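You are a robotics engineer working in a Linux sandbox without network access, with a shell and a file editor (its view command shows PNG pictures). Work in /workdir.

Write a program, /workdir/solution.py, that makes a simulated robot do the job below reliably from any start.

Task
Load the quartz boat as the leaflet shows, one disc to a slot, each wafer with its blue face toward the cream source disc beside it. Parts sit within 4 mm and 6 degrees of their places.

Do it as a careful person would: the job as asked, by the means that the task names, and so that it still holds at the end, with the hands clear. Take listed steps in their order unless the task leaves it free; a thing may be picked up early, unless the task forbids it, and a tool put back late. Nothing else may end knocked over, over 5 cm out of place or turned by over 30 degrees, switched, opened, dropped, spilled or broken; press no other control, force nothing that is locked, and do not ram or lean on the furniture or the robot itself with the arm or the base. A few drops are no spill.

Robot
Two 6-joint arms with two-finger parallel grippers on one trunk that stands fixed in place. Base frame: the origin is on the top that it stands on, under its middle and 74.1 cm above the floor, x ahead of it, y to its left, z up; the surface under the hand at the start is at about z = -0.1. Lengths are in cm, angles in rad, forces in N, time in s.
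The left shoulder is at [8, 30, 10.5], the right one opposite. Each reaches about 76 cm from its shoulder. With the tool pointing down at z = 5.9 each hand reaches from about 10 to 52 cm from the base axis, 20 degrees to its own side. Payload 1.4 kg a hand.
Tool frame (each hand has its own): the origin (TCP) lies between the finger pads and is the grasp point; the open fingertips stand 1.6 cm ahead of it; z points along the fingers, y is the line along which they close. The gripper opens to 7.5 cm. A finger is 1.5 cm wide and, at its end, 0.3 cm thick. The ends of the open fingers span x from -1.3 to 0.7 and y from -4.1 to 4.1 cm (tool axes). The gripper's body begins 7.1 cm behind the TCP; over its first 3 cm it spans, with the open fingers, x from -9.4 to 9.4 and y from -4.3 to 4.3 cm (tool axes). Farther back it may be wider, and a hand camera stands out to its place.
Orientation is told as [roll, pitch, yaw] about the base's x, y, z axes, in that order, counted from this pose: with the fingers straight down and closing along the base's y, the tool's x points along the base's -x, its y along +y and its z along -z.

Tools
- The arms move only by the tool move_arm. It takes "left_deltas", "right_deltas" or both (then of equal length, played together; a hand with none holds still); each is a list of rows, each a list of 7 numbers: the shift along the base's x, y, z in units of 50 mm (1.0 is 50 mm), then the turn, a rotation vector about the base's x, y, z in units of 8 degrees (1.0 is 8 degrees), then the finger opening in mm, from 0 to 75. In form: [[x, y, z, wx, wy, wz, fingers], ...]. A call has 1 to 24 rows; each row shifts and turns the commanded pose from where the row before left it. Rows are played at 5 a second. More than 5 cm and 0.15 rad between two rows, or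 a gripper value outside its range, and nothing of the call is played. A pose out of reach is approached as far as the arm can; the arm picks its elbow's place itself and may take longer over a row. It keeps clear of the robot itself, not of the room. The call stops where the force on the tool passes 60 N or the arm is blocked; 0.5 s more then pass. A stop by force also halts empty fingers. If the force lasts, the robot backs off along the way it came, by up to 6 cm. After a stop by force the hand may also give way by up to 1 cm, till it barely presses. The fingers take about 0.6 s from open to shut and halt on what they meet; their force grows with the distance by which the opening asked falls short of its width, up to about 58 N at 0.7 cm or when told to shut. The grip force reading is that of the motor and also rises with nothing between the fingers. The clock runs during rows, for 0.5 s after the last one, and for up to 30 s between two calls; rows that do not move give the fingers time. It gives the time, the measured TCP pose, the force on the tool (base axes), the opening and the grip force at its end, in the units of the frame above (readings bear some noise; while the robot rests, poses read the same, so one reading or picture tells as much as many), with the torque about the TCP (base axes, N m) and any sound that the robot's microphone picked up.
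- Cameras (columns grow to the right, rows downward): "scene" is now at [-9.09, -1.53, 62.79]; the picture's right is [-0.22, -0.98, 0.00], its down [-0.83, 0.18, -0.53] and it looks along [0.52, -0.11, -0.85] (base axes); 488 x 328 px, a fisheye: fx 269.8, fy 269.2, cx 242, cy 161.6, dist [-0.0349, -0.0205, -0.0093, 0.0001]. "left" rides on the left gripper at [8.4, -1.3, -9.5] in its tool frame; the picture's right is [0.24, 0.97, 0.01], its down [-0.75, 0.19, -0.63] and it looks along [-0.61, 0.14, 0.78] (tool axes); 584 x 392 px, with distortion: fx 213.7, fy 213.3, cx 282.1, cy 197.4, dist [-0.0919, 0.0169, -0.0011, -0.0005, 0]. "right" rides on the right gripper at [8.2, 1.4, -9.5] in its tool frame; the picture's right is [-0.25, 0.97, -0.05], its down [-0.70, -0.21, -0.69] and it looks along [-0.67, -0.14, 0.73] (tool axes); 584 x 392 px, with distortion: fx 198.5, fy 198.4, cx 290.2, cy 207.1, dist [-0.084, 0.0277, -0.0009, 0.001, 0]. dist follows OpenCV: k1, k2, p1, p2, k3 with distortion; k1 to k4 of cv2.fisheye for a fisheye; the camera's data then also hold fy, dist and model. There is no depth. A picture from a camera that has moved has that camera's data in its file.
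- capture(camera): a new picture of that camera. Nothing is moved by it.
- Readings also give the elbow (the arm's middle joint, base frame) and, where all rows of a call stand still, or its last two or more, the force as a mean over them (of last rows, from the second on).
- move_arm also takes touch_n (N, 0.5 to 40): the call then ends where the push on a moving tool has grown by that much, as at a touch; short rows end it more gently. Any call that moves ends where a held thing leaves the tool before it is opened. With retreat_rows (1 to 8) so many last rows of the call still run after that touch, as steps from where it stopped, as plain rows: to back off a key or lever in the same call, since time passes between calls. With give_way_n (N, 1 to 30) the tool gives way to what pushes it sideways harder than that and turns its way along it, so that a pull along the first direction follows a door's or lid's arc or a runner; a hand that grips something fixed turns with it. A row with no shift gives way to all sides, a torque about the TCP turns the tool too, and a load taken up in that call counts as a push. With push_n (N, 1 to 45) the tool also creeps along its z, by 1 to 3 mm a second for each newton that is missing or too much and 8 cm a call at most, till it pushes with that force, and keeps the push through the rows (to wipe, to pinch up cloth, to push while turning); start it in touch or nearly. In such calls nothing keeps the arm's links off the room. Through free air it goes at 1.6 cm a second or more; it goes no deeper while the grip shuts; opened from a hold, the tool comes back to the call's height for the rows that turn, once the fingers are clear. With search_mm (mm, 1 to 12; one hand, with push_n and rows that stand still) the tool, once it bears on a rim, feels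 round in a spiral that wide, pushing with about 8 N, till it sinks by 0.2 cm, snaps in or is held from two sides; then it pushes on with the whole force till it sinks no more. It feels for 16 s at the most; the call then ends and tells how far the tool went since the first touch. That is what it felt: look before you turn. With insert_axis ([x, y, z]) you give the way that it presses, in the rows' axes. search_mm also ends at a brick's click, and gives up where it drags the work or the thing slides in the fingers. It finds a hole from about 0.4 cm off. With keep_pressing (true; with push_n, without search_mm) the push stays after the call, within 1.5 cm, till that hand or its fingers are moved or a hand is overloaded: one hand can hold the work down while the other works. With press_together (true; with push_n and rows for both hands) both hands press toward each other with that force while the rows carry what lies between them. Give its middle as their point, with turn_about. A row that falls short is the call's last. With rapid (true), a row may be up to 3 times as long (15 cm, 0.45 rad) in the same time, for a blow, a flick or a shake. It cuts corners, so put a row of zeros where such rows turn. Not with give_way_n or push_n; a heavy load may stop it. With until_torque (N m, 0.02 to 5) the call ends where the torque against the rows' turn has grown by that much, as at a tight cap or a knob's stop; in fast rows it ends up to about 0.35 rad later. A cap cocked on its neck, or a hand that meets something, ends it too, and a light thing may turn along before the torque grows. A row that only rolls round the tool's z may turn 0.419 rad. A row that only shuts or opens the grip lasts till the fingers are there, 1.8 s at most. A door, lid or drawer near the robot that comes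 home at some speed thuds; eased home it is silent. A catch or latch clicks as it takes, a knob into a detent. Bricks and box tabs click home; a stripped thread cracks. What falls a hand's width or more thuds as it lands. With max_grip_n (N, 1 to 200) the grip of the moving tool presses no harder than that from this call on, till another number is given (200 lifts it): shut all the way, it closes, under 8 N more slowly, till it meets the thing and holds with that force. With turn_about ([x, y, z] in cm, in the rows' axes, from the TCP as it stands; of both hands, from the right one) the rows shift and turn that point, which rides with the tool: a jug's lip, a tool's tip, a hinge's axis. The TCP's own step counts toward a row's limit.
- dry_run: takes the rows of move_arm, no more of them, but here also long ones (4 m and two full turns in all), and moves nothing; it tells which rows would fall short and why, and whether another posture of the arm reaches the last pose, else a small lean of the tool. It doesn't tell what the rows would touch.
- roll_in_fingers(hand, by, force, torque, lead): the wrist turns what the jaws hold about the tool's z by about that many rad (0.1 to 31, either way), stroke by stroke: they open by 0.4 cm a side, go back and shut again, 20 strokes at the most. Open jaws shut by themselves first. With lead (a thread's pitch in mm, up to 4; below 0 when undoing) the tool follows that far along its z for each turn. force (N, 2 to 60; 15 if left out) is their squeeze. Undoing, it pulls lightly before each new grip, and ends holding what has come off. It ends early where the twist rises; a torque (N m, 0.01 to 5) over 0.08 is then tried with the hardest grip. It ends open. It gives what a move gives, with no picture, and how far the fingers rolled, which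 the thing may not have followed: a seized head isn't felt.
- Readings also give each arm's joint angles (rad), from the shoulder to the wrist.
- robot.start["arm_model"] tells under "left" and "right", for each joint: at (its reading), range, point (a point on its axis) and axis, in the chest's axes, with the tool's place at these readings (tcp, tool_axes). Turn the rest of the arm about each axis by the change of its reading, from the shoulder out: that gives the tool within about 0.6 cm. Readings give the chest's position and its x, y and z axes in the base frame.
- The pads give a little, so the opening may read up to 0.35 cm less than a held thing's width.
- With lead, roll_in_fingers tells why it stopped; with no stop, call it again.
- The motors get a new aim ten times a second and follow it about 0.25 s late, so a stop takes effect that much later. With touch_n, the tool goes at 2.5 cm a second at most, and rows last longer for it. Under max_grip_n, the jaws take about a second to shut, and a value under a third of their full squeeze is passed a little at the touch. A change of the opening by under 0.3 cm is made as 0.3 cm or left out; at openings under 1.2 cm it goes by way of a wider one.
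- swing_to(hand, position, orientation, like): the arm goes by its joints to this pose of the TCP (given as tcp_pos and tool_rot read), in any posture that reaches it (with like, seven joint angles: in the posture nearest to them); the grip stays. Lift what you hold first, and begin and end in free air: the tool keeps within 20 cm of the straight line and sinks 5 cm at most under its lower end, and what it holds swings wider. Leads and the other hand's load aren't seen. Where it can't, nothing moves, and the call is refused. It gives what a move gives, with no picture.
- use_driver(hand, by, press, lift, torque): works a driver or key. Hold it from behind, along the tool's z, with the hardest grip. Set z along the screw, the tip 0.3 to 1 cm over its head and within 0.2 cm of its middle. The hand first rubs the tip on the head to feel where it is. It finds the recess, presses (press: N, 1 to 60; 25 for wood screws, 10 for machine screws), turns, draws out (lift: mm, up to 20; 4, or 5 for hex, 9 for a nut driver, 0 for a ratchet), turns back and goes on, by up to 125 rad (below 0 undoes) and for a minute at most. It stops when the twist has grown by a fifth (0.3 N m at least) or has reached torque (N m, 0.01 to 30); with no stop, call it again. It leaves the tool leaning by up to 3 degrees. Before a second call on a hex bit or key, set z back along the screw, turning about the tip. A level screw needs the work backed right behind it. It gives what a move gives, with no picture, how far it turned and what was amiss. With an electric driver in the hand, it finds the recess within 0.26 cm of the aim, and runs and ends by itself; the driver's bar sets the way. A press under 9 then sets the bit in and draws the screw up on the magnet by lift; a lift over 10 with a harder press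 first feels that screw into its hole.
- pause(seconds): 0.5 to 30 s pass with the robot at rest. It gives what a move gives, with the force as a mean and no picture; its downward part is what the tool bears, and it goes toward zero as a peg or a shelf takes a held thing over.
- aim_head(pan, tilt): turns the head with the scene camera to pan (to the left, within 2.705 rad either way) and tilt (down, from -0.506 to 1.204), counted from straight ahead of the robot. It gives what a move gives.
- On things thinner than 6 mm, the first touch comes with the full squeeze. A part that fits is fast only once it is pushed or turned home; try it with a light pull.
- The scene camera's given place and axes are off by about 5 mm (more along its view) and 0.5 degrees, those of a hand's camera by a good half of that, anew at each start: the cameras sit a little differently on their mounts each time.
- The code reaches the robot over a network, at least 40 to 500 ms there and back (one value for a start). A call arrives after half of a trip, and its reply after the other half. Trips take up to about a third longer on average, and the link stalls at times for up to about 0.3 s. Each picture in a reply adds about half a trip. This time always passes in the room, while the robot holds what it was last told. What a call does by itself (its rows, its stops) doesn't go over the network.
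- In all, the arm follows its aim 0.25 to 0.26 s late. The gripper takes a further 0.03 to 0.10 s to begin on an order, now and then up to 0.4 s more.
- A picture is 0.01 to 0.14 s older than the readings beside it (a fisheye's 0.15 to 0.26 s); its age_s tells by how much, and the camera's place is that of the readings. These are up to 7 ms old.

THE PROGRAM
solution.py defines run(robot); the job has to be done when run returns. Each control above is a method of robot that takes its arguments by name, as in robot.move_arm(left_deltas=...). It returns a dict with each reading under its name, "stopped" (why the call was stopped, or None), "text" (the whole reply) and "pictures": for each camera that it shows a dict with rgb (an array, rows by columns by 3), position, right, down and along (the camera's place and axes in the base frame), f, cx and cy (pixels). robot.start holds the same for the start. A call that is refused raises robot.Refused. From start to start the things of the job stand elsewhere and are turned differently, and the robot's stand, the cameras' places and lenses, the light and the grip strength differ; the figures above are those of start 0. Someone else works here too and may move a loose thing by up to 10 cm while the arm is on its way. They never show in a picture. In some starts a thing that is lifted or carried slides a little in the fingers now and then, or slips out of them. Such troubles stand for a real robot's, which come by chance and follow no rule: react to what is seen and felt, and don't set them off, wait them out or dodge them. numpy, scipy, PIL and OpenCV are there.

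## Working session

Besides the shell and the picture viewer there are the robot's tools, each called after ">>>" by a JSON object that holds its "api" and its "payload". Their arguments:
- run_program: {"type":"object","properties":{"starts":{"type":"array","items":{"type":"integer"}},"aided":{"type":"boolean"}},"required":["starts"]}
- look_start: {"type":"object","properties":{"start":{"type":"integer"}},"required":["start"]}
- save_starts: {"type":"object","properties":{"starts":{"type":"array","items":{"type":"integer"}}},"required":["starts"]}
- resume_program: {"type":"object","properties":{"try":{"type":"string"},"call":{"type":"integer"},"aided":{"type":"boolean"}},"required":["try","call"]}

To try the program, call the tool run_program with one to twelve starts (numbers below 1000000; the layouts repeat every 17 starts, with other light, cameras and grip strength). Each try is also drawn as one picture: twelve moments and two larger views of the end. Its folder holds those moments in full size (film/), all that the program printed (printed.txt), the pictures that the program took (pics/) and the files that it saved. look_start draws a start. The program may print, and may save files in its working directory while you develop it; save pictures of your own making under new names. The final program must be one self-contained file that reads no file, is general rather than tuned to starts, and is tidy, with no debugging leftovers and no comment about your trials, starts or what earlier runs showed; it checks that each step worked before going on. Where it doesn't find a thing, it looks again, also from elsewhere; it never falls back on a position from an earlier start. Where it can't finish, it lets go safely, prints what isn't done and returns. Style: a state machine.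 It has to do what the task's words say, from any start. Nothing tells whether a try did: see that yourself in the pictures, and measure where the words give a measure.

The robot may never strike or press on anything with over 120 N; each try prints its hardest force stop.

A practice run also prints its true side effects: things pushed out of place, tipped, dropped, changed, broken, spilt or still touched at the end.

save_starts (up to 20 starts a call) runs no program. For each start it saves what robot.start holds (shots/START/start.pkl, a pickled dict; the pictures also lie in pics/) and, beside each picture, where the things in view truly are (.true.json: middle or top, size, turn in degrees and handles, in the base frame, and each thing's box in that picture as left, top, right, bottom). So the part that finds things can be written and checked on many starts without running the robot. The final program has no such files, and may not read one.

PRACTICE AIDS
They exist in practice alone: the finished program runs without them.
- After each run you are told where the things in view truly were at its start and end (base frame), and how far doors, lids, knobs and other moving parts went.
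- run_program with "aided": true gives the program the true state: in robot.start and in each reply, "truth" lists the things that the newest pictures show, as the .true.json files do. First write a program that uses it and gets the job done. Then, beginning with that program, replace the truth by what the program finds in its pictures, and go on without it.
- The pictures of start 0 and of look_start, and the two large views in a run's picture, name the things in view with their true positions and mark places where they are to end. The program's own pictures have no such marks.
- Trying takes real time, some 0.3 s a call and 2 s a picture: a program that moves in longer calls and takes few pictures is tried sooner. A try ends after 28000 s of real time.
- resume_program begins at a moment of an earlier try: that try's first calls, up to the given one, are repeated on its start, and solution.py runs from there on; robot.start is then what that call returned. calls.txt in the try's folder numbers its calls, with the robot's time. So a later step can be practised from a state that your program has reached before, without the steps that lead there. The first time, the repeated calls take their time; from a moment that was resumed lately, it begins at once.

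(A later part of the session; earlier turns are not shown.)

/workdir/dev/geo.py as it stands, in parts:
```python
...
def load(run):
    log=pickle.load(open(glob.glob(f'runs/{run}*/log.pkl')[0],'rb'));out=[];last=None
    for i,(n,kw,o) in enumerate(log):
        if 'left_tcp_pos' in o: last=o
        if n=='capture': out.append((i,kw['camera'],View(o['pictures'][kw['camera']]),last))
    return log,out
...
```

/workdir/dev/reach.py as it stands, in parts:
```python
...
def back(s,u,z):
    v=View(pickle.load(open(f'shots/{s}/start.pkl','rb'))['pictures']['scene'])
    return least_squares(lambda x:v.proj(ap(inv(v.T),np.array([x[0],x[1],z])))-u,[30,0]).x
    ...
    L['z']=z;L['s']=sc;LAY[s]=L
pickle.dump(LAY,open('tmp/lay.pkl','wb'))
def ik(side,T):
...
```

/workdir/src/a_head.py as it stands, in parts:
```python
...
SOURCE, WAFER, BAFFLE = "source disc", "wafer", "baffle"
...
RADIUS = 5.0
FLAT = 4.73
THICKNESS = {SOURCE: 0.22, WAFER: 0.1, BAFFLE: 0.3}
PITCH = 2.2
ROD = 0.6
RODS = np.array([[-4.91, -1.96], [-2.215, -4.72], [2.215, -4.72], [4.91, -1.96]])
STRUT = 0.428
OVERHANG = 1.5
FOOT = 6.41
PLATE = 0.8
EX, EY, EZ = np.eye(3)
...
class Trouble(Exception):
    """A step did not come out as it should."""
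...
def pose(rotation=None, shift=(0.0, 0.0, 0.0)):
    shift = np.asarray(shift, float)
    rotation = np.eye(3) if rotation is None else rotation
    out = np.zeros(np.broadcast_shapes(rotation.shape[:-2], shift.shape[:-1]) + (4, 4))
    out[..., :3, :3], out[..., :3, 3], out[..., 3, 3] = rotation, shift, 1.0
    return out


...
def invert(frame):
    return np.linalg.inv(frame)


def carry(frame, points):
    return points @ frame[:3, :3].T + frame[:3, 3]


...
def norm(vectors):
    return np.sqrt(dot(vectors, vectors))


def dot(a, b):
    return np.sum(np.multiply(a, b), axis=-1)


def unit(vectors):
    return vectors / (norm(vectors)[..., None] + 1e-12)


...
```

View /workdir/tmp/a.png

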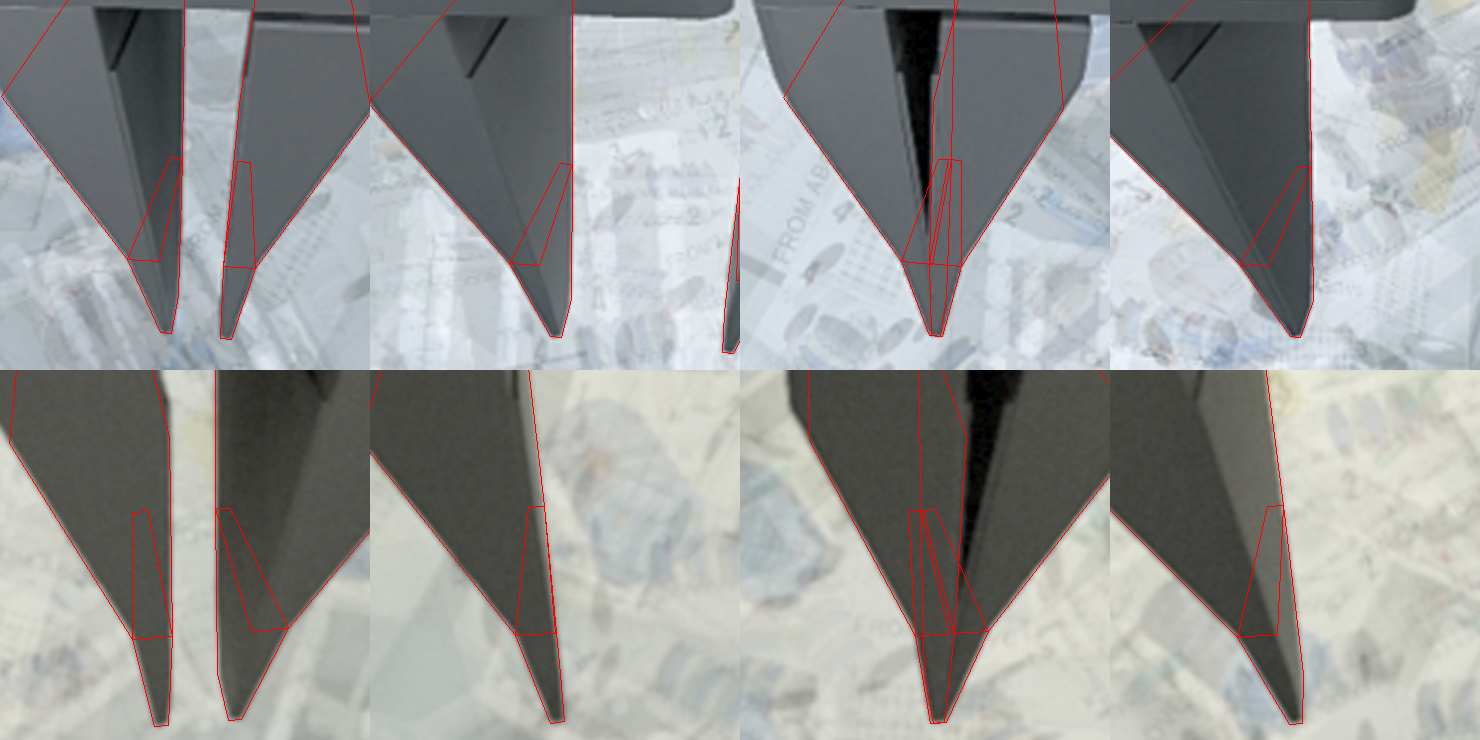

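```bash
cd /workdir; export OMP_NUM_THREADS=1 OPENBLAS_NUM_THREADS=1; cat >> src/a_head.py <<'E'
def hinge(axis, angle, shift=(0.0, 0.0, 0.0)):
    """Poses turned by the given angles about axis 0, 1 or 2."""
    angle = np.asarray(angle, float)
    rotation = np.zeros(angle.shape + (3, 3))
    i, j = (axis + 1) % 3, (axis + 2) % 3
    rotation[..., axis, axis] = 1.0
    rotation[..., i, i] = rotation[..., j, j] = np.cos(angle)
    rotation[..., j, i], rotation[..., i, j] = np.sin(angle), -np.sin(angle)
    return pose(rotation, shift)


def box_distance(excess):
    """Signed distance to a box, from how far a point lies beyond each pair of faces."""
    return norm(np.maximum(excess, 0.0)) + np.minimum(excess.max(-1), 0.0)


E
python3 - <<'E'
s=open('/workdir/src/a_head.py').read()
s=s.replace("    return points @ frame[:3, :3].T + frame[:3, 3]\n","""    points = np.asarray(points, float)
    shift = frame[..., :3, 3] if points.ndim == 1 else frame[..., None, :3, 3]
    return points @ np.swapaxes(frame[..., :3, :3], -1, -2) + shift
""")
open('/workdir/src/a_head.py','w').write(s)
E
cat > src/b_things.py <<'E'
# ---------------------------------------------------------------- the things

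@dataclass(eq=False)
class Disc:
    """A disc; facing, spin and lean tell how it stands in its slot."""
    kind: str
    facing: int = 1
    spin: float = 0.0
    lean: float = 0.0

    def stance(self):
        return hinge(0, self.spin) @ hinge(2, 0.0 if self.facing > 0 else np.pi)

    def radius(self, angle):
        """Distance from the centre to the rim, at an angle from the disc's z."""
        flat = FLAT if self.kind == WAFER else RADIUS
        return np.minimum(RADIUS, flat / np.maximum(np.cos(angle), 0.1))

    def outline(self, eye, count=72):
        """Points, outward normals and tangents of the rim edges seen from eye."""
        angle = np.arange(count) * 2 * np.pi / count
        radial = np.stack([0 * angle, np.sin(angle), np.cos(angle)], -1)
        radius = self.radius(angle)[:, None]
        points, normals = radial * radius, np.where(radius < RADIUS, EZ, radial)
        face = EX * np.sign(eye[0]) * THICKNESS[self.kind] / 2
        near = dot(normals, eye - points) > 0
        normals = np.vstack([normals, normals[near]])
        return np.vstack([points + face, points[near] - face]), normals, np.cross(normals, EX)


class Rack:
    """Four grooved rods between two end frames, and the discs that stand in them."""

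    def __init__(self, name, kinds, blue=False, stand=0.0):
        self.name, self.blue, self.stand = name, blue, stand
        self.discs = [kind and Disc(kind) for kind in kinds]
        self.slot_x = (np.arange(len(kinds)) - (len(kinds) - 1) / 2) * PITCH
        self.end = end = self.slot_x[-1] + OVERHANG
        rods = [(-end, *rod, end, *rod, ROD) for rod in RODS]
        struts = [(x, *a, x, *b, STRUT) for x in (-end, end) for a, b in zip(RODS, RODS[1:])]
        feet = [(x, -4.3, 0.55 - FOOT, x, 4.3, 0.55 - FOOT, 0.7) for x in (0.3 - end, end - 0.3)]
        self.bars = np.array(rods + struts + feet)
        beads = np.r_[self.slot_x[0] - 0.8, self.slot_x[1:] - PITCH / 2, self.slot_x[-1] + 0.8]
        self.plain = np.array(
            [(x, *rod, *EX, ROD) for x in beads for rod in RODS]
            + [(*(bar[:3] + t * (bar[3:6] - bar[:3])), *unit(bar[3:6] - bar[:3]), STRUT)
               for bar in np.array(struts) for t in (0.3, 0.5, 0.7)])
        self.grooves = np.array([(x, *rod, *EX, ROD - 0.09) for x in self.slot_x for rod in RODS])

    def filled(self):
        return [slot for slot, disc in enumerate(self.discs) if disc]

    def slot_pose(self, slot, lean=0.0):
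        """Pose of a disc that leans about its foot in a slot."""
        foot = EZ * RODS[1, 1]
        return hinge(1, lean, EX * self.slot_x[slot] + foot) @ pose(shift=-foot)

    @staticmethod
    def outline(spots, eye):
        """Points, outward normals and tangents where sight lines graze round bars."""
        spots, side = np.vstack([spots, spots]), np.repeat([1.0, -1.0], len(spots))[:, None]
        centre, along, radius = spots[:, :3], spots[:, 3:6], spots[:, 6:]
        sight = eye - centre
        sight -= along * dot(sight, along)[:, None]
        graze = np.minimum(radius / norm(sight)[:, None], 0.99)
        normals = unit(sight) * graze + np.cross(along, unit(sight)) * side * np.sqrt(1 - graze ** 2)
        return centre + normals * radius, normals, along

    def bar_depth(self, eye, points):
        """How far from eye the sight line through each point meets a bar."""
        sight = unit(points - eye)[:, None]
        start, span = self.bars[:, :3] - eye, self.bars[:, 3:6] - self.bars[:, :3]
        start_off, span_off = (v - sight * dot(sight, v)[..., None] for v in (start, span))
        share = np.clip(-dot(start_off, span_off) / (dot(span_off, span_off) + 1e-9), 0, 1)[..., None]
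        met = norm(start_off + share * span_off) < self.bars[:, 6]
        return np.where(met, dot(start + share * span, sight) - self.bars[:, 6], np.inf).min(1)

    def disc_depth(self, eye, points, skip=None, slack=0.2):
        """How far from eye the sight line through each point meets a standing disc."""
        planes = np.array([self.slot_x[slot] + side * slack for slot in self.filled()
                           if slot != skip for side in (-1, 0, 1)])
        return plane_depth(eye, points, planes)


def plane_depth(eye, points, planes):
    """How far from eye sight lines meet discs that are centred on the x axis."""
    sight = unit(points - eye)[:, None]
    depth = (planes - eye[0]) / (sight[..., 0] + 1e-9)
    met = (depth > 0) & (norm(eye[1:] + depth[..., None] * sight[..., 1:]) < RADIUS)
    return np.where(met, depth, np.inf).min(1, initial=np.inf)


class Arm:
    """Kinematics and rough shape of an arm."""
    LOW = np.array([-2.5, -1.536, 0.55, -1.536, -1.35, -2.06])
    HIGH = np.array([2.5, 2.06, 3.05, 1.536, 1.35, 2.06])
    ELBOW_KINK = 0.24
    # Balls (x, y, z, radius) around upper arm, forearm, wrist and hand; fingertips last.
    BALLS = (
        np.array([[0, 0, 0, 5], [0, 0, 7, 4], [0, 0, 13, 4], [0, 0, 19, 4], [0, 0, 26.4, 5.5]]),
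        np.array([[-5.5, 0, 5, 5], [-3.5, 0, 11, 3.8], [-2, 0, 17, 3.8], [0, 0, 25.2, 4.8]]),
        np.array([[-5.3, 0, 7.4, 4.2], [0, 0, 7.4, 3.8]]),
        np.array([[-4.4, 0, -11.5, 3.6], [8.6, 1.2, -10.2, 2.0], [8.6, -1.2, -10.2, 2.0],
                  [5.5, 0, -10.5, 1.6], [2.5, 0, -10.7, 1.6]]
                 + [[x, y, -7, 2.5] for x in (-1.3, -4.6, -8) for y in (-2.6, 2.6)]
                 + [[-1.5, 0, -4.2, 2.5], [-4.5, 0, -4.6, 2.3], [-1, 0, -1.7, 1.7], [0, 0, 0.4, 1.3]]))
    RADII = np.vstack(BALLS)[:, 3]
    HAND_BALLS = slice(-len(BALLS[3]), None)

    def __init__(self, base):
        self.base = np.array(base, float)

    def frames(self, joints):
        """Poses of upper arm, forearm, wrist and tool."""
        q = np.moveaxis(joints, -1, 0)
        upper = hinge(2, q[0], self.base) @ hinge(1, q[1], 2.0 * EX)
        fore = upper @ hinge(1, q[2] - self.ELBOW_KINK, 26.4 * EZ)
        wrist = fore @ hinge(1, q[3] + self.ELBOW_KINK, 25.23 * EZ)
        tool = wrist @ hinge(0, -q[4], 7.4 * EZ) @ hinge(2, q[5]) @ pose(shift=(4.4, 0, 16.62))
        return upper, fore, wrist, tool

    def tool(self, joints):
        return self.frames(joints)[3]

    def solve(self, tool):
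        """Joint angles for tool poses, and how far they keep from the joints' ends."""
        x, z = tool[..., :3, 0], tool[..., :3, 2]
        wrist = tool[..., :3, 3] - 16.62 * z - 4.4 * x - self.base
        out, spread = unit(wrist * (1, 1, 0)), norm(wrist[..., :2])
        pitch = np.arctan2(dot(z, out), z[..., 2]) % (2 * np.pi)
        far, high = spread - 2.0 - 7.4 * np.sin(pitch), wrist[..., 2] - 7.4 * np.cos(pitch)
        bend = np.arccos(np.clip((far ** 2 + high ** 2 - 26.4 ** 2 - 25.23 ** 2) / (2 * 26.4 * 25.23), -1, 1))
        shoulder = np.arctan2(far, high) - np.arctan2(25.23 * np.sin(bend), 26.4 + 25.23 * np.cos(bend))
        elbow = bend + self.ELBOW_KINK
        unrolled = out * np.cos(pitch)[..., None] - EZ * np.sin(pitch)[..., None]
        joints = np.stack([np.arctan2(out[..., 1], out[..., 0]), shoulder, elbow, pitch - shoulder - elbow,
                           np.arcsin(np.clip(dot(z, np.cross(EZ, out)), -1, 1)),
                           np.arctan2(dot(np.cross(unrolled, x), z), dot(unrolled, x))], -1)
        margin = np.minimum(joints - self.LOW, self.HIGH - joints).min(-1)
        return joints, np.minimum(margin, (spread - 7.0) / 10)

    def balls(self, joints):
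        return np.concatenate([carry(frame, balls[:, :3])
                               for frame, balls in zip(self.frames(joints), self.BALLS)], -2)

    def load(self, joints):
        """Rough torque of gravity on each joint, in N m."""
        upper, fore, wrist, tool = self.frames(joints)
        weights = np.array([0.14, 0.1, 0.08, 0.08])
        centres = np.array([carry(upper, 16 * EZ), carry(fore, 15 * EZ), carry(wrist, 4 * EZ),
                            carry(tool, (-4.4, 0, -8.6))])
        axes = [(f[:3, 3], f[:3, 1]) for f in (upper, fore, wrist)] + [(carry(wrist, 7.4 * EZ), -wrist[:3, 0])]
        torques = [weights[i:] @ (centres[i:] - point) @ np.cross(axis, EZ) for i, (point, axis) in enumerate(axes)]
        return np.r_[0.0, torques, 0.0]


E
cat > src/c_view.py <<'E'
# ---------------------------------------------------------------- pictures

class View:
    """A picture with its camera's model."""

    def __init__(self, picture):
        self.picture = picture
        self.frame = pose(np.array([picture["right"], picture["down"], picture["along"]]).T, picture["position"])
        self.colour = cv2.GaussianBlur(np.asarray(picture["rgb"], np.float32), (0, 0), 0.55)
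        self.grey = self.colour.mean(2)
        self.size = np.array(self.grey.shape[::-1])
        self.hidden = np.zeros(self.grey.shape, np.float32)

    def project(self, points):
        """Pixels of points in the camera's frame; those beyond the lens's field land far outside."""
        lens, k = self.picture, np.r_[self.picture.get("dist", ()), np.zeros(5)]
        x, y = np.moveaxis(points[..., :2] / np.maximum(points[..., 2:], 1e-2), -1, 0)
        square = x * x + y * y + 1e-12
        if lens.get("model") == "fisheye":
            angle = np.arctan(np.sqrt(square))
            gain = angle * np.polyval([*k[3::-1], 1], angle ** 2) / np.sqrt(square)
            u, v = x * gain, y * gain
        else:
            gain = np.polyval([k[4], k[1], k[0], 1], np.minimum(square, 3.0))
            u = x * gain + 2 * k[2] * x * y + k[3] * (square + 2 * x * x)
            v = y * gain + 2 * k[3] * x * y + k[2] * (square + 2 * y * y)
        pixels = np.stack([u * lens["f"] + lens["cx"], v * lens.get("fy", lens["f"]) + lens["cy"]], -1)
        return np.clip(pixels, -5000, 5000)

    @staticmethod
    def sample(image, pixels, mode=cv2.INTER_LINEAR):
        grid = pixels.reshape(len(pixels), int(np.prod(pixels.shape[1:-1])), 2).astype(np.float32)
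        values = cv2.remap(image, grid, None, mode, borderMode=cv2.BORDER_REPLICATE) if grid.size else np.zeros(0)
        return values.reshape(pixels.shape[:-1] + image.shape[2:])

    def shows(self, pixels):
        inside = ((pixels > 3) & (pixels < self.size - 4)).all(-1)
        return inside & (self.sample(self.hidden, pixels) < 0.5)

    def hide(self, points, border):
        """Disregard the part of the picture that the hull of these points covers."""
        hull = cv2.convexHull(np.round(self.project(points)).astype(np.int32))
        cv2.fillConvexPoly(self.hidden, hull, 1.0)
        cv2.polylines(self.hidden, [hull], True, 1.0, 2 * border + 1)


class TableMap:
    """The scene pictures laid onto the table: brightness and blueness against the table's own."""
    CELL = 0.5
    CORNER = np.array([-15.0, -90.0])
    SHAPE = (210, 360)
    # Brightness and blueness of the things against the table.
    WHITE, BLACK, BLUE = (0.6, 0.0), (-0.6, 0.0), (-0.3, 1.2)
    TINTS = {WAFER: (-0.55, 0.0), SOURCE: (-0.1, 0.0), BAFFLE: (-0.6, 0.0)}

    def __init__(self, views, table, scale):
        self.table, self.scale = table, scale
        self.eye = np.mean([view.frame[:3, 3] for view in views], 0)
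        self.height = table + 3.5
        cells = np.moveaxis(np.indices(self.SHAPE), 0, -1) * self.CELL + self.CORNER
        points = np.dstack([cells, np.full(self.SHAPE, self.height)])
        colour, merit = np.zeros(self.SHAPE + (3,), np.float32), np.zeros(self.SHAPE)
        for view in views:
            local = carry(invert(view.frame), points)
            pixels = view.project(local)
            central = unit(local)[..., 2] * view.shows(pixels)
            better = central > np.maximum(merit, 0.6)
            colour[better], merit[better] = view.sample(view.colour, pixels)[better], central[better]
        self.cells, self.known = cells, merit > 0
        near = self.known & (abs(cells[..., 0] - 25) < 20) & (abs(cells[..., 1]) < 35)
        if not near.any():
            raise Trouble("the table is not in view")
        ratio = np.log((colour + 8) / (np.median(colour[near], 0) + 8))
        bright, blue = np.clip(ratio.mean(2), -0.6, 0.6), np.clip(ratio[..., 2] - ratio[..., 0] - 0.2, 0, 1.2)
        self.image = (np.dstack([bright, blue]) * self.known[..., None]).astype(np.float32)

    def flatten(self, points):
        """Where points appear on the map, in cm."""
        sight = points - self.eye
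        return (self.eye + sight * (self.height - self.eye[2]) / sight[..., 2:])[..., :2]

    def sketch(self, rack, place, yaw):
        """How the rack would look at a place, and the patch over which to compare it."""
        half = int((rack.end + 9) / self.CELL)
        frame = hinge(2, yaw, (*place, self.table + self.scale * (FOOT + rack.stand)))
        image = np.zeros((2 * half + 1, 2 * half + 1, 3), np.float32)

        def paint(points, tint, width=0.0):
            cells = (self.flatten(carry(frame, np.array(points) * self.scale)) - place) / self.CELL + half
            corners = np.round(cells[:, ::-1] * 16).astype(np.int32)
            if width:
                cv2.polylines(image, [corners], False, (*tint, 1.0), int(width / self.CELL), shift=4)
            else:
                cv2.fillConvexPoly(image, corners, (*tint, 1.0), shift=4)

        eye = carry(invert(frame), self.eye)
        if rack.stand:
            paint([(x * (rack.end + 2.2), y * 6.6, -FOOT) for x, y in ((1, 1), (1, -1), (-1, -1), (-1, 1))], self.BLACK)
        tint = self.BLUE if rack.blue else self.WHITE
        for bar in rack.bars:
            paint(bar[:6].reshape(2, 3), tint, 2 * bar[6] * 0.8)
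        for slot in sorted(rack.filled(), key=lambda slot: -abs(rack.slot_x[slot] - eye[0])):
            paint(ring(RADIUS, 16) + EX * rack.slot_x[slot], self.TINTS[rack.discs[slot].kind])
        paint(rack.bars[3 if eye[1] > 0 else 0, :6].reshape(2, 3), tint, 2 * ROD)
        return cv2.GaussianBlur(image[..., :2], (0, 0), 0.7), cv2.dilate(image[..., 2], np.ones((7, 7)))

    def match(self, rack, place, yaw, reach):
        """The best likeness of the rack within reach of a place, and where that is."""
        sketch, patch = self.sketch(rack, place, yaw)
        used = slice(0, 2 if rack.blue or rack.stand else 1)
        sketch, steps = sketch[..., used], int(reach / self.CELL)
        offsets = np.arange(-steps - len(patch) // 2, steps + len(patch) // 2 + 1)
        cells = np.stack(np.meshgrid(offsets, offsets), -1) + ((place - self.CORNER) / self.CELL)[::-1]
        area = np.ascontiguousarray(View.sample(self.image, cells)[..., used])
        shared = cv2.matchTemplate(area, np.ascontiguousarray(sketch), cv2.TM_CCORR)
        energy = cv2.matchTemplate((area ** 2).sum(2), patch, cv2.TM_CCORR)
        likeness = 2 * shared / (energy + (sketch ** 2).sum())
        best = np.unravel_index(likeness.argmax(), likeness.shape)
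        return float(likeness[best]), *(place + (np.array(best) - steps) * self.CELL), yaw

    def find(self, rack, near=None):
        """Likeness, x, y and yaw of the rack's best match, anywhere or near a place."""
        places = [near] if near is not None else itertools.product((17.0, 42.0), np.arange(-50.0, 51, 25))
        found = sorted(max(self.match(rack, np.array(place), yaw, 14) for yaw in np.radians(np.arange(-180, 0, 10)))
                       for place in places)
        return max(self.match(rack, np.array([x, y]), yaw + change, 2.5)
                   for _, x, y, yaw in found[-3:] for change in np.radians(np.arange(-14, 15, 2)))

    def erase(self, rack, place, yaw):
        """Take a rack that is accounted for off the map."""
        patch = cv2.erode(self.sketch(rack, place, yaw)[1], np.ones((5, 5)))
        covered = View.sample(patch, ((self.cells - place) / self.CELL + len(patch) // 2)[..., ::-1])
        self.image *= 1 - covered[..., None]


E
cat >> src/a_head.py <<'E'
def ring(radius, count):
    """Points on a circle about the x axis."""
    angle = np.arange(count) * 2 * np.pi / count
    return radius * np.stack([0 * angle, np.sin(angle), np.cos(angle)], -1)


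E
cat > dev/lib.py <<'E'
import glob,pickle,json,os,sys,time
for _f in sorted(glob.glob('/workdir/src/*.py')): exec(compile(open(_f).read(),_f,'exec'))
np.set_printoptions(suppress=True,linewidth=200,precision=2)
def sheet(ims,cols,out='/workdir/tmp/a.png'):
    ims=list(ims)
    while len(ims)%cols: ims.append(np.zeros_like(ims[0]))
    cv2.imwrite(out,np.vstack([np.hstack(ims[i:i+cols]) for i in range(0,len(ims),cols)]))
E
cat > dev/t_scene.py <<'E'
exec(open('dev/lib.py').read())
LAY=pickle.load(open('tmp/lay.pkl','rb'))
for s in range(17):
    t0=time.time()
    d=pickle.load(open(f'shots/{s}/start.pkl','rb'))
    m=TableMap([View(d['pictures']['scene'])],-.5,.96);o=''
    for k,r in(('boat',Rack('boat',[None]*11,stand=PLATE)),('b',Rack('b',[BAFFLE,SOURCE,SOURCE,SOURCE,BAFFLE],blue=True)),('w',Rack('w',[WAFER]*6))):
        sc,x,y,yaw=m.find(r);m.erase(r,np.array([x,y]),yaw)
        o+=f' {k} {sc:.2f} {np.round(np.array([x,y,np.degrees(yaw)])-LAY[s][k],1)} (next {m.find(r)[0]:.2f})'
    print(s,o,round(time.time()-t0,1))
E
python3 dev/t_scene.py
```

```text
0  boat 0.65 [0.2 0.4 1. ] (next 0.50) b 0.80 [-0.1  0.2 -4. ] (next 0.61) w 0.82 [ 21.8 -74.8  63. ] (next 0.79) 3.1
1  boat 0.70 [-0.2  0.9  2.4] (next 0.59) b 0.77 [ 2.9 -0.8  8. ] (next 0.49) w 0.82 [0.9 1.3 2. ] (next 0.78) 3.1
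2  boat 0.69 [0.6 0.2 1. ] (next 0.51) b 0.72 [ 0.2 -0.2  0. ] (next 0.60) w 0.84 [-0.1  0.3 -0. ] (next 0.81) 3.1
3  boat 0.72 [ 0.3  0.3 -3.4] (next 0.50) b 0.83 [ 0.2 -0.1 -2. ] (next 0.58) w 0.81 [ 34.5 -99.3  32. ] (next 0.80) 3.0
4  boat 0.73 [-0.6  0.  -2.4] (next 0.54) b 0.83 [0.7 0.1 7.5] (next 0.59) w 0.85 [0.8 0.5 2.3] (next 0.81) 3.1
5  boat 0.79 [-0.4 -0.3  1. ] (next 0.57) b 0.68 [-0.4 -0.2  5. ] (next 0.59) w 0.82 [   7.    19.4 -101. ] (next 0.80) 3.0
6  boat 0.72 [-0.5  0.3 -1. ] (next 0.54) b 0.81 [-0.5  0.1 -2. ] (next 0.58) w 0.88 [-0.6  0.2  2. ] (next 0.81) 3.0
7  boat 0.68 [ 0.4 -0.2  1. ] (next 0.52) b 0.64 [ 0.1 -0.4 -7. ] (next 0.56) w 0.88 [ 1.   0.3 -3.3] (next 0.80) 3.0
8  boat 0.69 [ 0.1 -0.   0. ] (next 0.50) b 0.81 [-0.3  0.3  0. ] (next 0.60) w 0.83 [-0.3 -0.8  3. ] (next 0.82) 3.0
9  boat 0.76 [0.7 0.3 7.6] (next 0.54) b 0.56 [-2.   2.6 95. ] (next 0.47) w 0.80 [-15.9 -32.8   2. ] (next 0.71) 3.0
10  boat 0.79 [ 1.   0.7 -1. ] (next 0.58) b 0.79 [0.6 0.  0. ] (next 0.59) w 0.84 [-36.1 -74.7 -21. ] (next 0.81) 3.0
11  boat 0.73 [-0.4  0.7 -1. ] (next 0.56) b 0.74 [-0.7  0.4 -1. ] (next 0.58) w 0.82 [ 11.8 -70.3  31. ] (next 0.80) 2.9
12  boat 0.75 [0.8 0.1 0. ] (next 0.55) b 0.77 [ 0.4 -0.1  0. ] (next 0.59) w 0.84 [-19.1 -58.8  -1. ] (next 0.81) 2.9
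13  boat 0.74 [ 0.5 -0.5  1. ] (next 0.59) b 0.66 [ 4.1  1.  82. ] (next 0.59) w 0.79 [  9.1 -69.3  59. ] (next 0.78) 3.0
14  boat 0.75 [-1.1  0.4  1.9] (next 0.56) b 0.77 [0.1 0.8 2. ] (next 0.59) w 0.87 [0.5 0.6 1. ] (next 0.82) 3.0
15  boat 0.76 [0.2 0.4 1. ] (next 0.50) b 0.77 [ 0.3  0.4 -1. ] (next 0.60) w 0.85 [0.3 0.2 0. ] (next 0.82) 2.9
16  boat 0.83 [-1.1 -0.  -1. ] (next 0.58) b 0.65 [-1.5  0.5  3. ] (next 0.53) w 0.86 [-1.1 -0.3 -1. ] (next 0.83) 2.9
```

```bash
cd /workdir && ls -la . src dev tmp runs && cat src/a_head.py src/b_things.py
```

```text
.:
total 44
drwxr-xr-x  9 agent agent 4096 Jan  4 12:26 .
drwxr-xr-x 22 root  root  4096 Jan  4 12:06 ..
drwxr-xr-x  2 agent agent 4096 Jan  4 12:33 dev
drwxr-xr-x  2 agent agent 4096 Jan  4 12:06 pics
drwxr-xr-x  8 agent agent 4096 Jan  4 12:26 runs
drwxr-xr-x 19 agent agent 4096 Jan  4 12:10 shots
-rw-r--r--  1 agent agent 6810 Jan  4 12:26 solution.py
drwxr-xr-x  2 agent agent 4096 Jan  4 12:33 src
drwxr-xr-x  3 agent agent 4096 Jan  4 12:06 start0
drwxr-xr-x  2 agent agent 4096 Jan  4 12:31 tmp

dev:
total 52
drwxr-xr-x 2 agent agent 4096 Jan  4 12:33 .
drwxr-xr-x 9 agent agent 4096 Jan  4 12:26 ..
-rw-r--r-- 1 agent agent 1461 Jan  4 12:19 ba.py
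-rw-r--r-- 1 agent agent 1707 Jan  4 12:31 cal.py
-rw-r--r-- 1 agent agent 2993 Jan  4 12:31 finger.py
-rw-r--r-- 1 agent agent  715 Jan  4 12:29 fit5.py
-rw-r--r-- 1 agent agent 7356 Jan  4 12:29 geo.py
-rw-r--r-- 1 agent agent  402 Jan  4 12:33 lib.py
-rw-r--r-- 1 agent agent 3077 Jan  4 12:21 reach.py
-rw-r--r-- 1 agent agent 4160 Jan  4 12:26 survey.py
-rw-r--r-- 1 agent agent  585 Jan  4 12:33 t_scene.py

runs:
total 32
drwxr-xr-x 8 agent agent 4096 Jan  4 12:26 .
drwxr-xr-x 9 agent agent 4096 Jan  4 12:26 ..
drwxr-xr-x 3 agent agent 4096 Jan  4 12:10 002_start1
drwxr-xr-x 4 agent agent 4096 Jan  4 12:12 003_start0
drwxr-xr-x 4 agent agent 4096 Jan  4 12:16 004_start8
drwxr-xr-x 4 agent agent 4096 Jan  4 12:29 005_start13
drwxr-xr-x 4 agent agent 4096 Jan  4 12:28 005_start2
drwxr-xr-x 4 agent agent 4096 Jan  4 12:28 005_start5

src:
total 32
drwxr-xr-x 2 agent agent 4096 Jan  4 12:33 .
drwxr-xr-x 9 agent agent 4096 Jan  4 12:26 ..
-rw-r--r-- 1 agent agent 3623 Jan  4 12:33 a_head.py
-rw-r--r-- 1 agent agent 8248 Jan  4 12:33 b_things.py
-rw-r--r-- 1 agent agent 7557 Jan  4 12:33 c_view.py

tmp:
total 16660
drwxr-xr-x 2 agent agent    4096 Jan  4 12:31 .
drwxr-xr-x 9 agent agent    4096 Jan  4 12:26 ..
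-rw-r--r-- 1 agent agent    1231 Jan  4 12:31 X.pkl
-rw-r--r-- 1 agent agent 1185297 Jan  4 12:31 a.png
-rw-r--r-- 1 agent agent 1059658 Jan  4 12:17 b.png
-rw-r--r-- 1 agent agent    1272 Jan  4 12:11 base.py
-rw-r--r-- 1 agent agent  652139 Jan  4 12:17 c.png
-rw-r--r-- 1 agent agent   69008 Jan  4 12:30 f5.pkl
-rw-r--r-- 1 agent agent 9624066 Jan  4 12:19 fits.pkl
-rw-r--r-- 1 agent agent    2652 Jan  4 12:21 lay.pkl
-rw-r--r-- 1 agent agent     594 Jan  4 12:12 m.py
-rw-r--r-- 1 agent agent 2337374 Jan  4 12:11 m0.png
-rw-r--r-- 1 agent agent 2087663 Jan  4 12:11 m1.png
-rw-r--r-- 1 agent agent     961 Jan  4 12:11 mont.py
-rw-r--r-- 1 agent agent     251 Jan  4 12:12 z.py
"""Load the quartz diffusion boat as its leaflet shows.

Lengths are in cm and angles in rad; poses are 4 x 4 matrices. A rack (the boat
or a cassette) has its origin at the centre of the disc in its middle, x along
its rods and z up. A disc has x along its normal (out of a wafer's blue face)
and z toward a wafer's flat.
"""
import itertools
from dataclasses import dataclass

import cv2
import numpy as np
from scipy.spatial.transform import Rotation

SOURCE, WAFER, BAFFLE = "source disc", "wafer", "baffle"
LEAFLET_SLOTS = (BAFFLE, WAFER, SOURCE, WAFER, WAFER, SOURCE, WAFER, WAFER, SOURCE, WAFER, BAFFLE)
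LEAFLET_STEPS = (SOURCE, WAFER, BAFFLE)

# Nominal sizes of discs and racks; all of them share one scale, which is measured.
RADIUS = 5.0
FLAT = 4.73
THICKNESS = {SOURCE: 0.22, WAFER: 0.1, BAFFLE: 0.3}
PITCH = 2.2
ROD = 0.6
RODS = np.array([[-4.91, -1.96], [-2.215, -4.72], [2.215, -4.72], [4.91, -1.96]])
STRUT = 0.428
OVERHANG = 1.5
FOOT = 6.41
PLATE = 0.8

EX, EY, EZ = np.eye(3)
TOOL_DOWN = np.diag([-1.0, 1.0, -1.0])


class Trouble(Exception):
    """A step did not come out as it should."""


# ---------------------------------------------------------------- geometry

def pose(rotation=None, shift=(0.0, 0.0, 0.0)):
    shift = np.asarray(shift, float)
    rotation = np.eye(3) if rotation is None else rotation
    out = np.zeros(np.broadcast_shapes(rotation.shape[:-2], shift.shape[:-1]) + (4, 4))
    out[..., :3, :3], out[..., :3, 3], out[..., 3, 3] = rotation, shift, 1.0
    return out


def turn(vector):
    return cv2.Rodrigues(np.array(vector, float))[0]


def twist(step):
    """Pose of a rotation vector followed by a shift."""
    return pose(turn(step[:3]), step[3:6])


def untwist(frame):
    return np.r_[Rotation.from_matrix(frame[:3, :3]).as_rotvec(), frame[:3, 3]]


def invert(frame):
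    return np.linalg.inv(frame)


def carry(frame, points):
    points = np.asarray(points, float)
    shift = frame[..., :3, 3] if points.ndim == 1 else frame[..., None, :3, 3]
    return points @ np.swapaxes(frame[..., :3, :3], -1, -2) + shift


def shifted(frame, shift):
    return pose(shift=shift) @ frame


def norm(vectors):
    return np.sqrt(dot(vectors, vectors))


def dot(a, b):
    return np.sum(np.multiply(a, b), axis=-1)


def unit(vectors):
    return vectors / (norm(vectors)[..., None] + 1e-12)


def between(start, end, reach=3.0, sweep=0.12):
    """Poses on the straight way from start (left out) to end."""
    spin = Rotation.from_matrix(end[:3, :3] @ start[:3, :3].T).as_rotvec()
    shift = end[:3, 3] - start[:3, 3]
    count = int(max(1, np.ceil(norm(shift) / reach), np.ceil(norm(spin) / sweep)))
    return [pose(turn(spin * t) @ start[:3, :3], start[:3, 3] + shift * t)
            for t in np.arange(1, count + 1) / count]


def hinge(axis, angle, shift=(0.0, 0.0, 0.0)):
    """Poses turned by the given angles about axis 0, 1 or 2."""
    angle = np.asarray(angle, float)
    rotation = np.zeros(angle.shape + (3, 3))
    i, j = (axis + 1) % 3, (axis + 2) % 3
    rotation[..., axis, axis] = 1.0
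    rotation[..., i, i] = rotation[..., j, j] = np.cos(angle)
    rotation[..., j, i], rotation[..., i, j] = np.sin(angle), -np.sin(angle)
    return pose(rotation, shift)


def box_distance(excess):
    """Signed distance to a box, from how far a point lies beyond each pair of faces."""
    return norm(np.maximum(excess, 0.0)) + np.minimum(excess.max(-1), 0.0)


def ring(radius, count):
    """Points on a circle about the x axis."""
    angle = np.arange(count) * 2 * np.pi / count
    return radius * np.stack([0 * angle, np.sin(angle), np.cos(angle)], -1)


# ---------------------------------------------------------------- the things

@dataclass(eq=False)
class Disc:
    """A disc; facing, spin and lean tell how it stands in its slot."""
    kind: str
    facing: int = 1
    spin: float = 0.0
    lean: float = 0.0

    def stance(self):
        return hinge(0, self.spin) @ hinge(2, 0.0 if self.facing > 0 else np.pi)

    def radius(self, angle):
        """Distance from the centre to the rim, at an angle from the disc's z."""
        flat = FLAT if self.kind == WAFER else RADIUS
        return np.minimum(RADIUS, flat / np.maximum(np.cos(angle), 0.1))

    def outline(self, eye, count=72):
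        """Points, outward normals and tangents of the rim edges seen from eye."""
        angle = np.arange(count) * 2 * np.pi / count
        radial = np.stack([0 * angle, np.sin(angle), np.cos(angle)], -1)
        radius = self.radius(angle)[:, None]
        points, normals = radial * radius, np.where(radius < RADIUS, EZ, radial)
        face = EX * np.sign(eye[0]) * THICKNESS[self.kind] / 2
        near = dot(normals, eye - points) > 0
        normals = np.vstack([normals, normals[near]])
        return np.vstack([points + face, points[near] - face]), normals, np.cross(normals, EX)


class Rack:
    """Four grooved rods between two end frames, and the discs that stand in them."""

    def __init__(self, name, kinds, blue=False, stand=0.0):
        self.name, self.blue, self.stand = name, blue, stand
        self.discs = [kind and Disc(kind) for kind in kinds]
        self.slot_x = (np.arange(len(kinds)) - (len(kinds) - 1) / 2) * PITCH
        self.end = end = self.slot_x[-1] + OVERHANG
        rods = [(-end, *rod, end, *rod, ROD) for rod in RODS]
        struts = [(x, *a, x, *b, STRUT) for x in (-end, end) for a, b in zip(RODS, RODS[1:])]
        feet = [(x, -4.3, 0.55 - FOOT, x, 4.3, 0.55 - FOOT, 0.7) for x in (0.3 - end, end - 0.3)]
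        self.bars = np.array(rods + struts + feet)
        beads = np.r_[self.slot_x[0] - 0.8, self.slot_x[1:] - PITCH / 2, self.slot_x[-1] + 0.8]
        self.plain = np.array(
            [(x, *rod, *EX, ROD) for x in beads for rod in RODS]
            + [(*(bar[:3] + t * (bar[3:6] - bar[:3])), *unit(bar[3:6] - bar[:3]), STRUT)
               for bar in np.array(struts) for t in (0.3, 0.5, 0.7)])
        self.grooves = np.array([(x, *rod, *EX, ROD - 0.09) for x in self.slot_x for rod in RODS])

    def filled(self):
        return [slot for slot, disc in enumerate(self.discs) if disc]

    def slot_pose(self, slot, lean=0.0):
        """Pose of a disc that leans about its foot in a slot."""
        foot = EZ * RODS[1, 1]
        return hinge(1, lean, EX * self.slot_x[slot] + foot) @ pose(shift=-foot)

    @staticmethod
    def outline(spots, eye):
        """Points, outward normals and tangents where sight lines graze round bars."""
        spots, side = np.vstack([spots, spots]), np.repeat([1.0, -1.0], len(spots))[:, None]
        centre, along, radius = spots[:, :3], spots[:, 3:6], spots[:, 6:]
        sight = eye - centre
        sight -= along * dot(sight, along)[:, None]
        graze = np.minimum(radius / norm(sight)[:, None], 0.99)
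        normals = unit(sight) * graze + np.cross(along, unit(sight)) * side * np.sqrt(1 - graze ** 2)
        return centre + normals * radius, normals, along

    def bar_depth(self, eye, points):
        """How far from eye the sight line through each point meets a bar."""
        sight = unit(points - eye)[:, None]
        start, span = self.bars[:, :3] - eye, self.bars[:, 3:6] - self.bars[:, :3]
        start_off, span_off = (v - sight * dot(sight, v)[..., None] for v in (start, span))
        share = np.clip(-dot(start_off, span_off) / (dot(span_off, span_off) + 1e-9), 0, 1)[..., None]
        met = norm(start_off + share * span_off) < self.bars[:, 6]
        return np.where(met, dot(start + share * span, sight) - self.bars[:, 6], np.inf).min(1)

    def disc_depth(self, eye, points, skip=None, slack=0.2):
        """How far from eye the sight line through each point meets a standing disc."""
        planes = np.array([self.slot_x[slot] + side * slack for slot in self.filled()
                           if slot != skip for side in (-1, 0, 1)])
        return plane_depth(eye, points, planes)


def plane_depth(eye, points, planes):
    """How far from eye sight lines meet discs that are centred on the x axis."""
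    sight = unit(points - eye)[:, None]
    depth = (planes - eye[0]) / (sight[..., 0] + 1e-9)
    met = (depth > 0) & (norm(eye[1:] + depth[..., None] * sight[..., 1:]) < RADIUS)
    return np.where(met, depth, np.inf).min(1, initial=np.inf)


class Arm:
    """Kinematics and rough shape of an arm."""
    LOW = np.array([-2.5, -1.536, 0.55, -1.536, -1.35, -2.06])
    HIGH = np.array([2.5, 2.06, 3.05, 1.536, 1.35, 2.06])
    ELBOW_KINK = 0.24
    # Balls (x, y, z, radius) around upper arm, forearm, wrist and hand; fingertips last.
    BALLS = (
        np.array([[0, 0, 0, 5], [0, 0, 7, 4], [0, 0, 13, 4], [0, 0, 19, 4], [0, 0, 26.4, 5.5]]),
        np.array([[-5.5, 0, 5, 5], [-3.5, 0, 11, 3.8], [-2, 0, 17, 3.8], [0, 0, 25.2, 4.8]]),
        np.array([[-5.3, 0, 7.4, 4.2], [0, 0, 7.4, 3.8]]),
        np.array([[-4.4, 0, -11.5, 3.6], [8.6, 1.2, -10.2, 2.0], [8.6, -1.2, -10.2, 2.0],
                  [5.5, 0, -10.5, 1.6], [2.5, 0, -10.7, 1.6]]
                 + [[x, y, -7, 2.5] for x in (-1.3, -4.6, -8) for y in (-2.6, 2.6)]
                 + [[-1.5, 0, -4.2, 2.5], [-4.5, 0, -4.6, 2.3], [-1, 0, -1.7, 1.7], [0, 0, 0.4, 1.3]]))
    RADII = np.vstack(BALLS)[:, 3]
    HAND_BALLS = slice(-len(BALLS[3]), None)

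    def __init__(self, base):
        self.base = np.array(base, float)

    def frames(self, joints):
        """Poses of upper arm, forearm, wrist and tool."""
        q = np.moveaxis(joints, -1, 0)
        upper = hinge(2, q[0], self.base) @ hinge(1, q[1], 2.0 * EX)
        fore = upper @ hinge(1, q[2] - self.ELBOW_KINK, 26.4 * EZ)
        wrist = fore @ hinge(1, q[3] + self.ELBOW_KINK, 25.23 * EZ)
        tool = wrist @ hinge(0, -q[4], 7.4 * EZ) @ hinge(2, q[5]) @ pose(shift=(4.4, 0, 16.62))
        return upper, fore, wrist, tool

    def tool(self, joints):
        return self.frames(joints)[3]

    def solve(self, tool):
        """Joint angles for tool poses, and how far they keep from the joints' ends."""
        x, z = tool[..., :3, 0], tool[..., :3, 2]
        wrist = tool[..., :3, 3] - 16.62 * z - 4.4 * x - self.base
        out, spread = unit(wrist * (1, 1, 0)), norm(wrist[..., :2])
        pitch = np.arctan2(dot(z, out), z[..., 2]) % (2 * np.pi)
        far, high = spread - 2.0 - 7.4 * np.sin(pitch), wrist[..., 2] - 7.4 * np.cos(pitch)
        bend = np.arccos(np.clip((far ** 2 + high ** 2 - 26.4 ** 2 - 25.23 ** 2) / (2 * 26.4 * 25.23), -1, 1))
        shoulder = np.arctan2(far, high) - np.arctan2(25.23 * np.sin(bend), 26.4 + 25.23 * np.cos(bend))
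        elbow = bend + self.ELBOW_KINK
        unrolled = out * np.cos(pitch)[..., None] - EZ * np.sin(pitch)[..., None]
        joints = np.stack([np.arctan2(out[..., 1], out[..., 0]), shoulder, elbow, pitch - shoulder - elbow,
                           np.arcsin(np.clip(dot(z, np.cross(EZ, out)), -1, 1)),
                           np.arctan2(dot(np.cross(unrolled, x), z), dot(unrolled, x))], -1)
        margin = np.minimum(joints - self.LOW, self.HIGH - joints).min(-1)
        return joints, np.minimum(margin, (spread - 7.0) / 10)

    def balls(self, joints):
        return np.concatenate([carry(frame, balls[:, :3])
                               for frame, balls in zip(self.frames(joints), self.BALLS)], -2)

    def load(self, joints):
        """Rough torque of gravity on each joint, in N m."""
        upper, fore, wrist, tool = self.frames(joints)
        weights = np.array([0.14, 0.1, 0.08, 0.08])
        centres = np.array([carry(upper, 16 * EZ), carry(fore, 15 * EZ), carry(wrist, 4 * EZ),
                            carry(tool, (-4.4, 0, -8.6))])
        axes = [(f[:3, 3], f[:3, 1]) for f in (upper, fore, wrist)] + [(carry(wrist, 7.4 * EZ), -wrist[:3, 0])]
        torques = [weights[i:] @ (centres[i:] - point) @ np.cross(axis, EZ) for i, (point, axis) in enumerate(axes)]
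        return np.r_[0.0, torques, 0.0]
```

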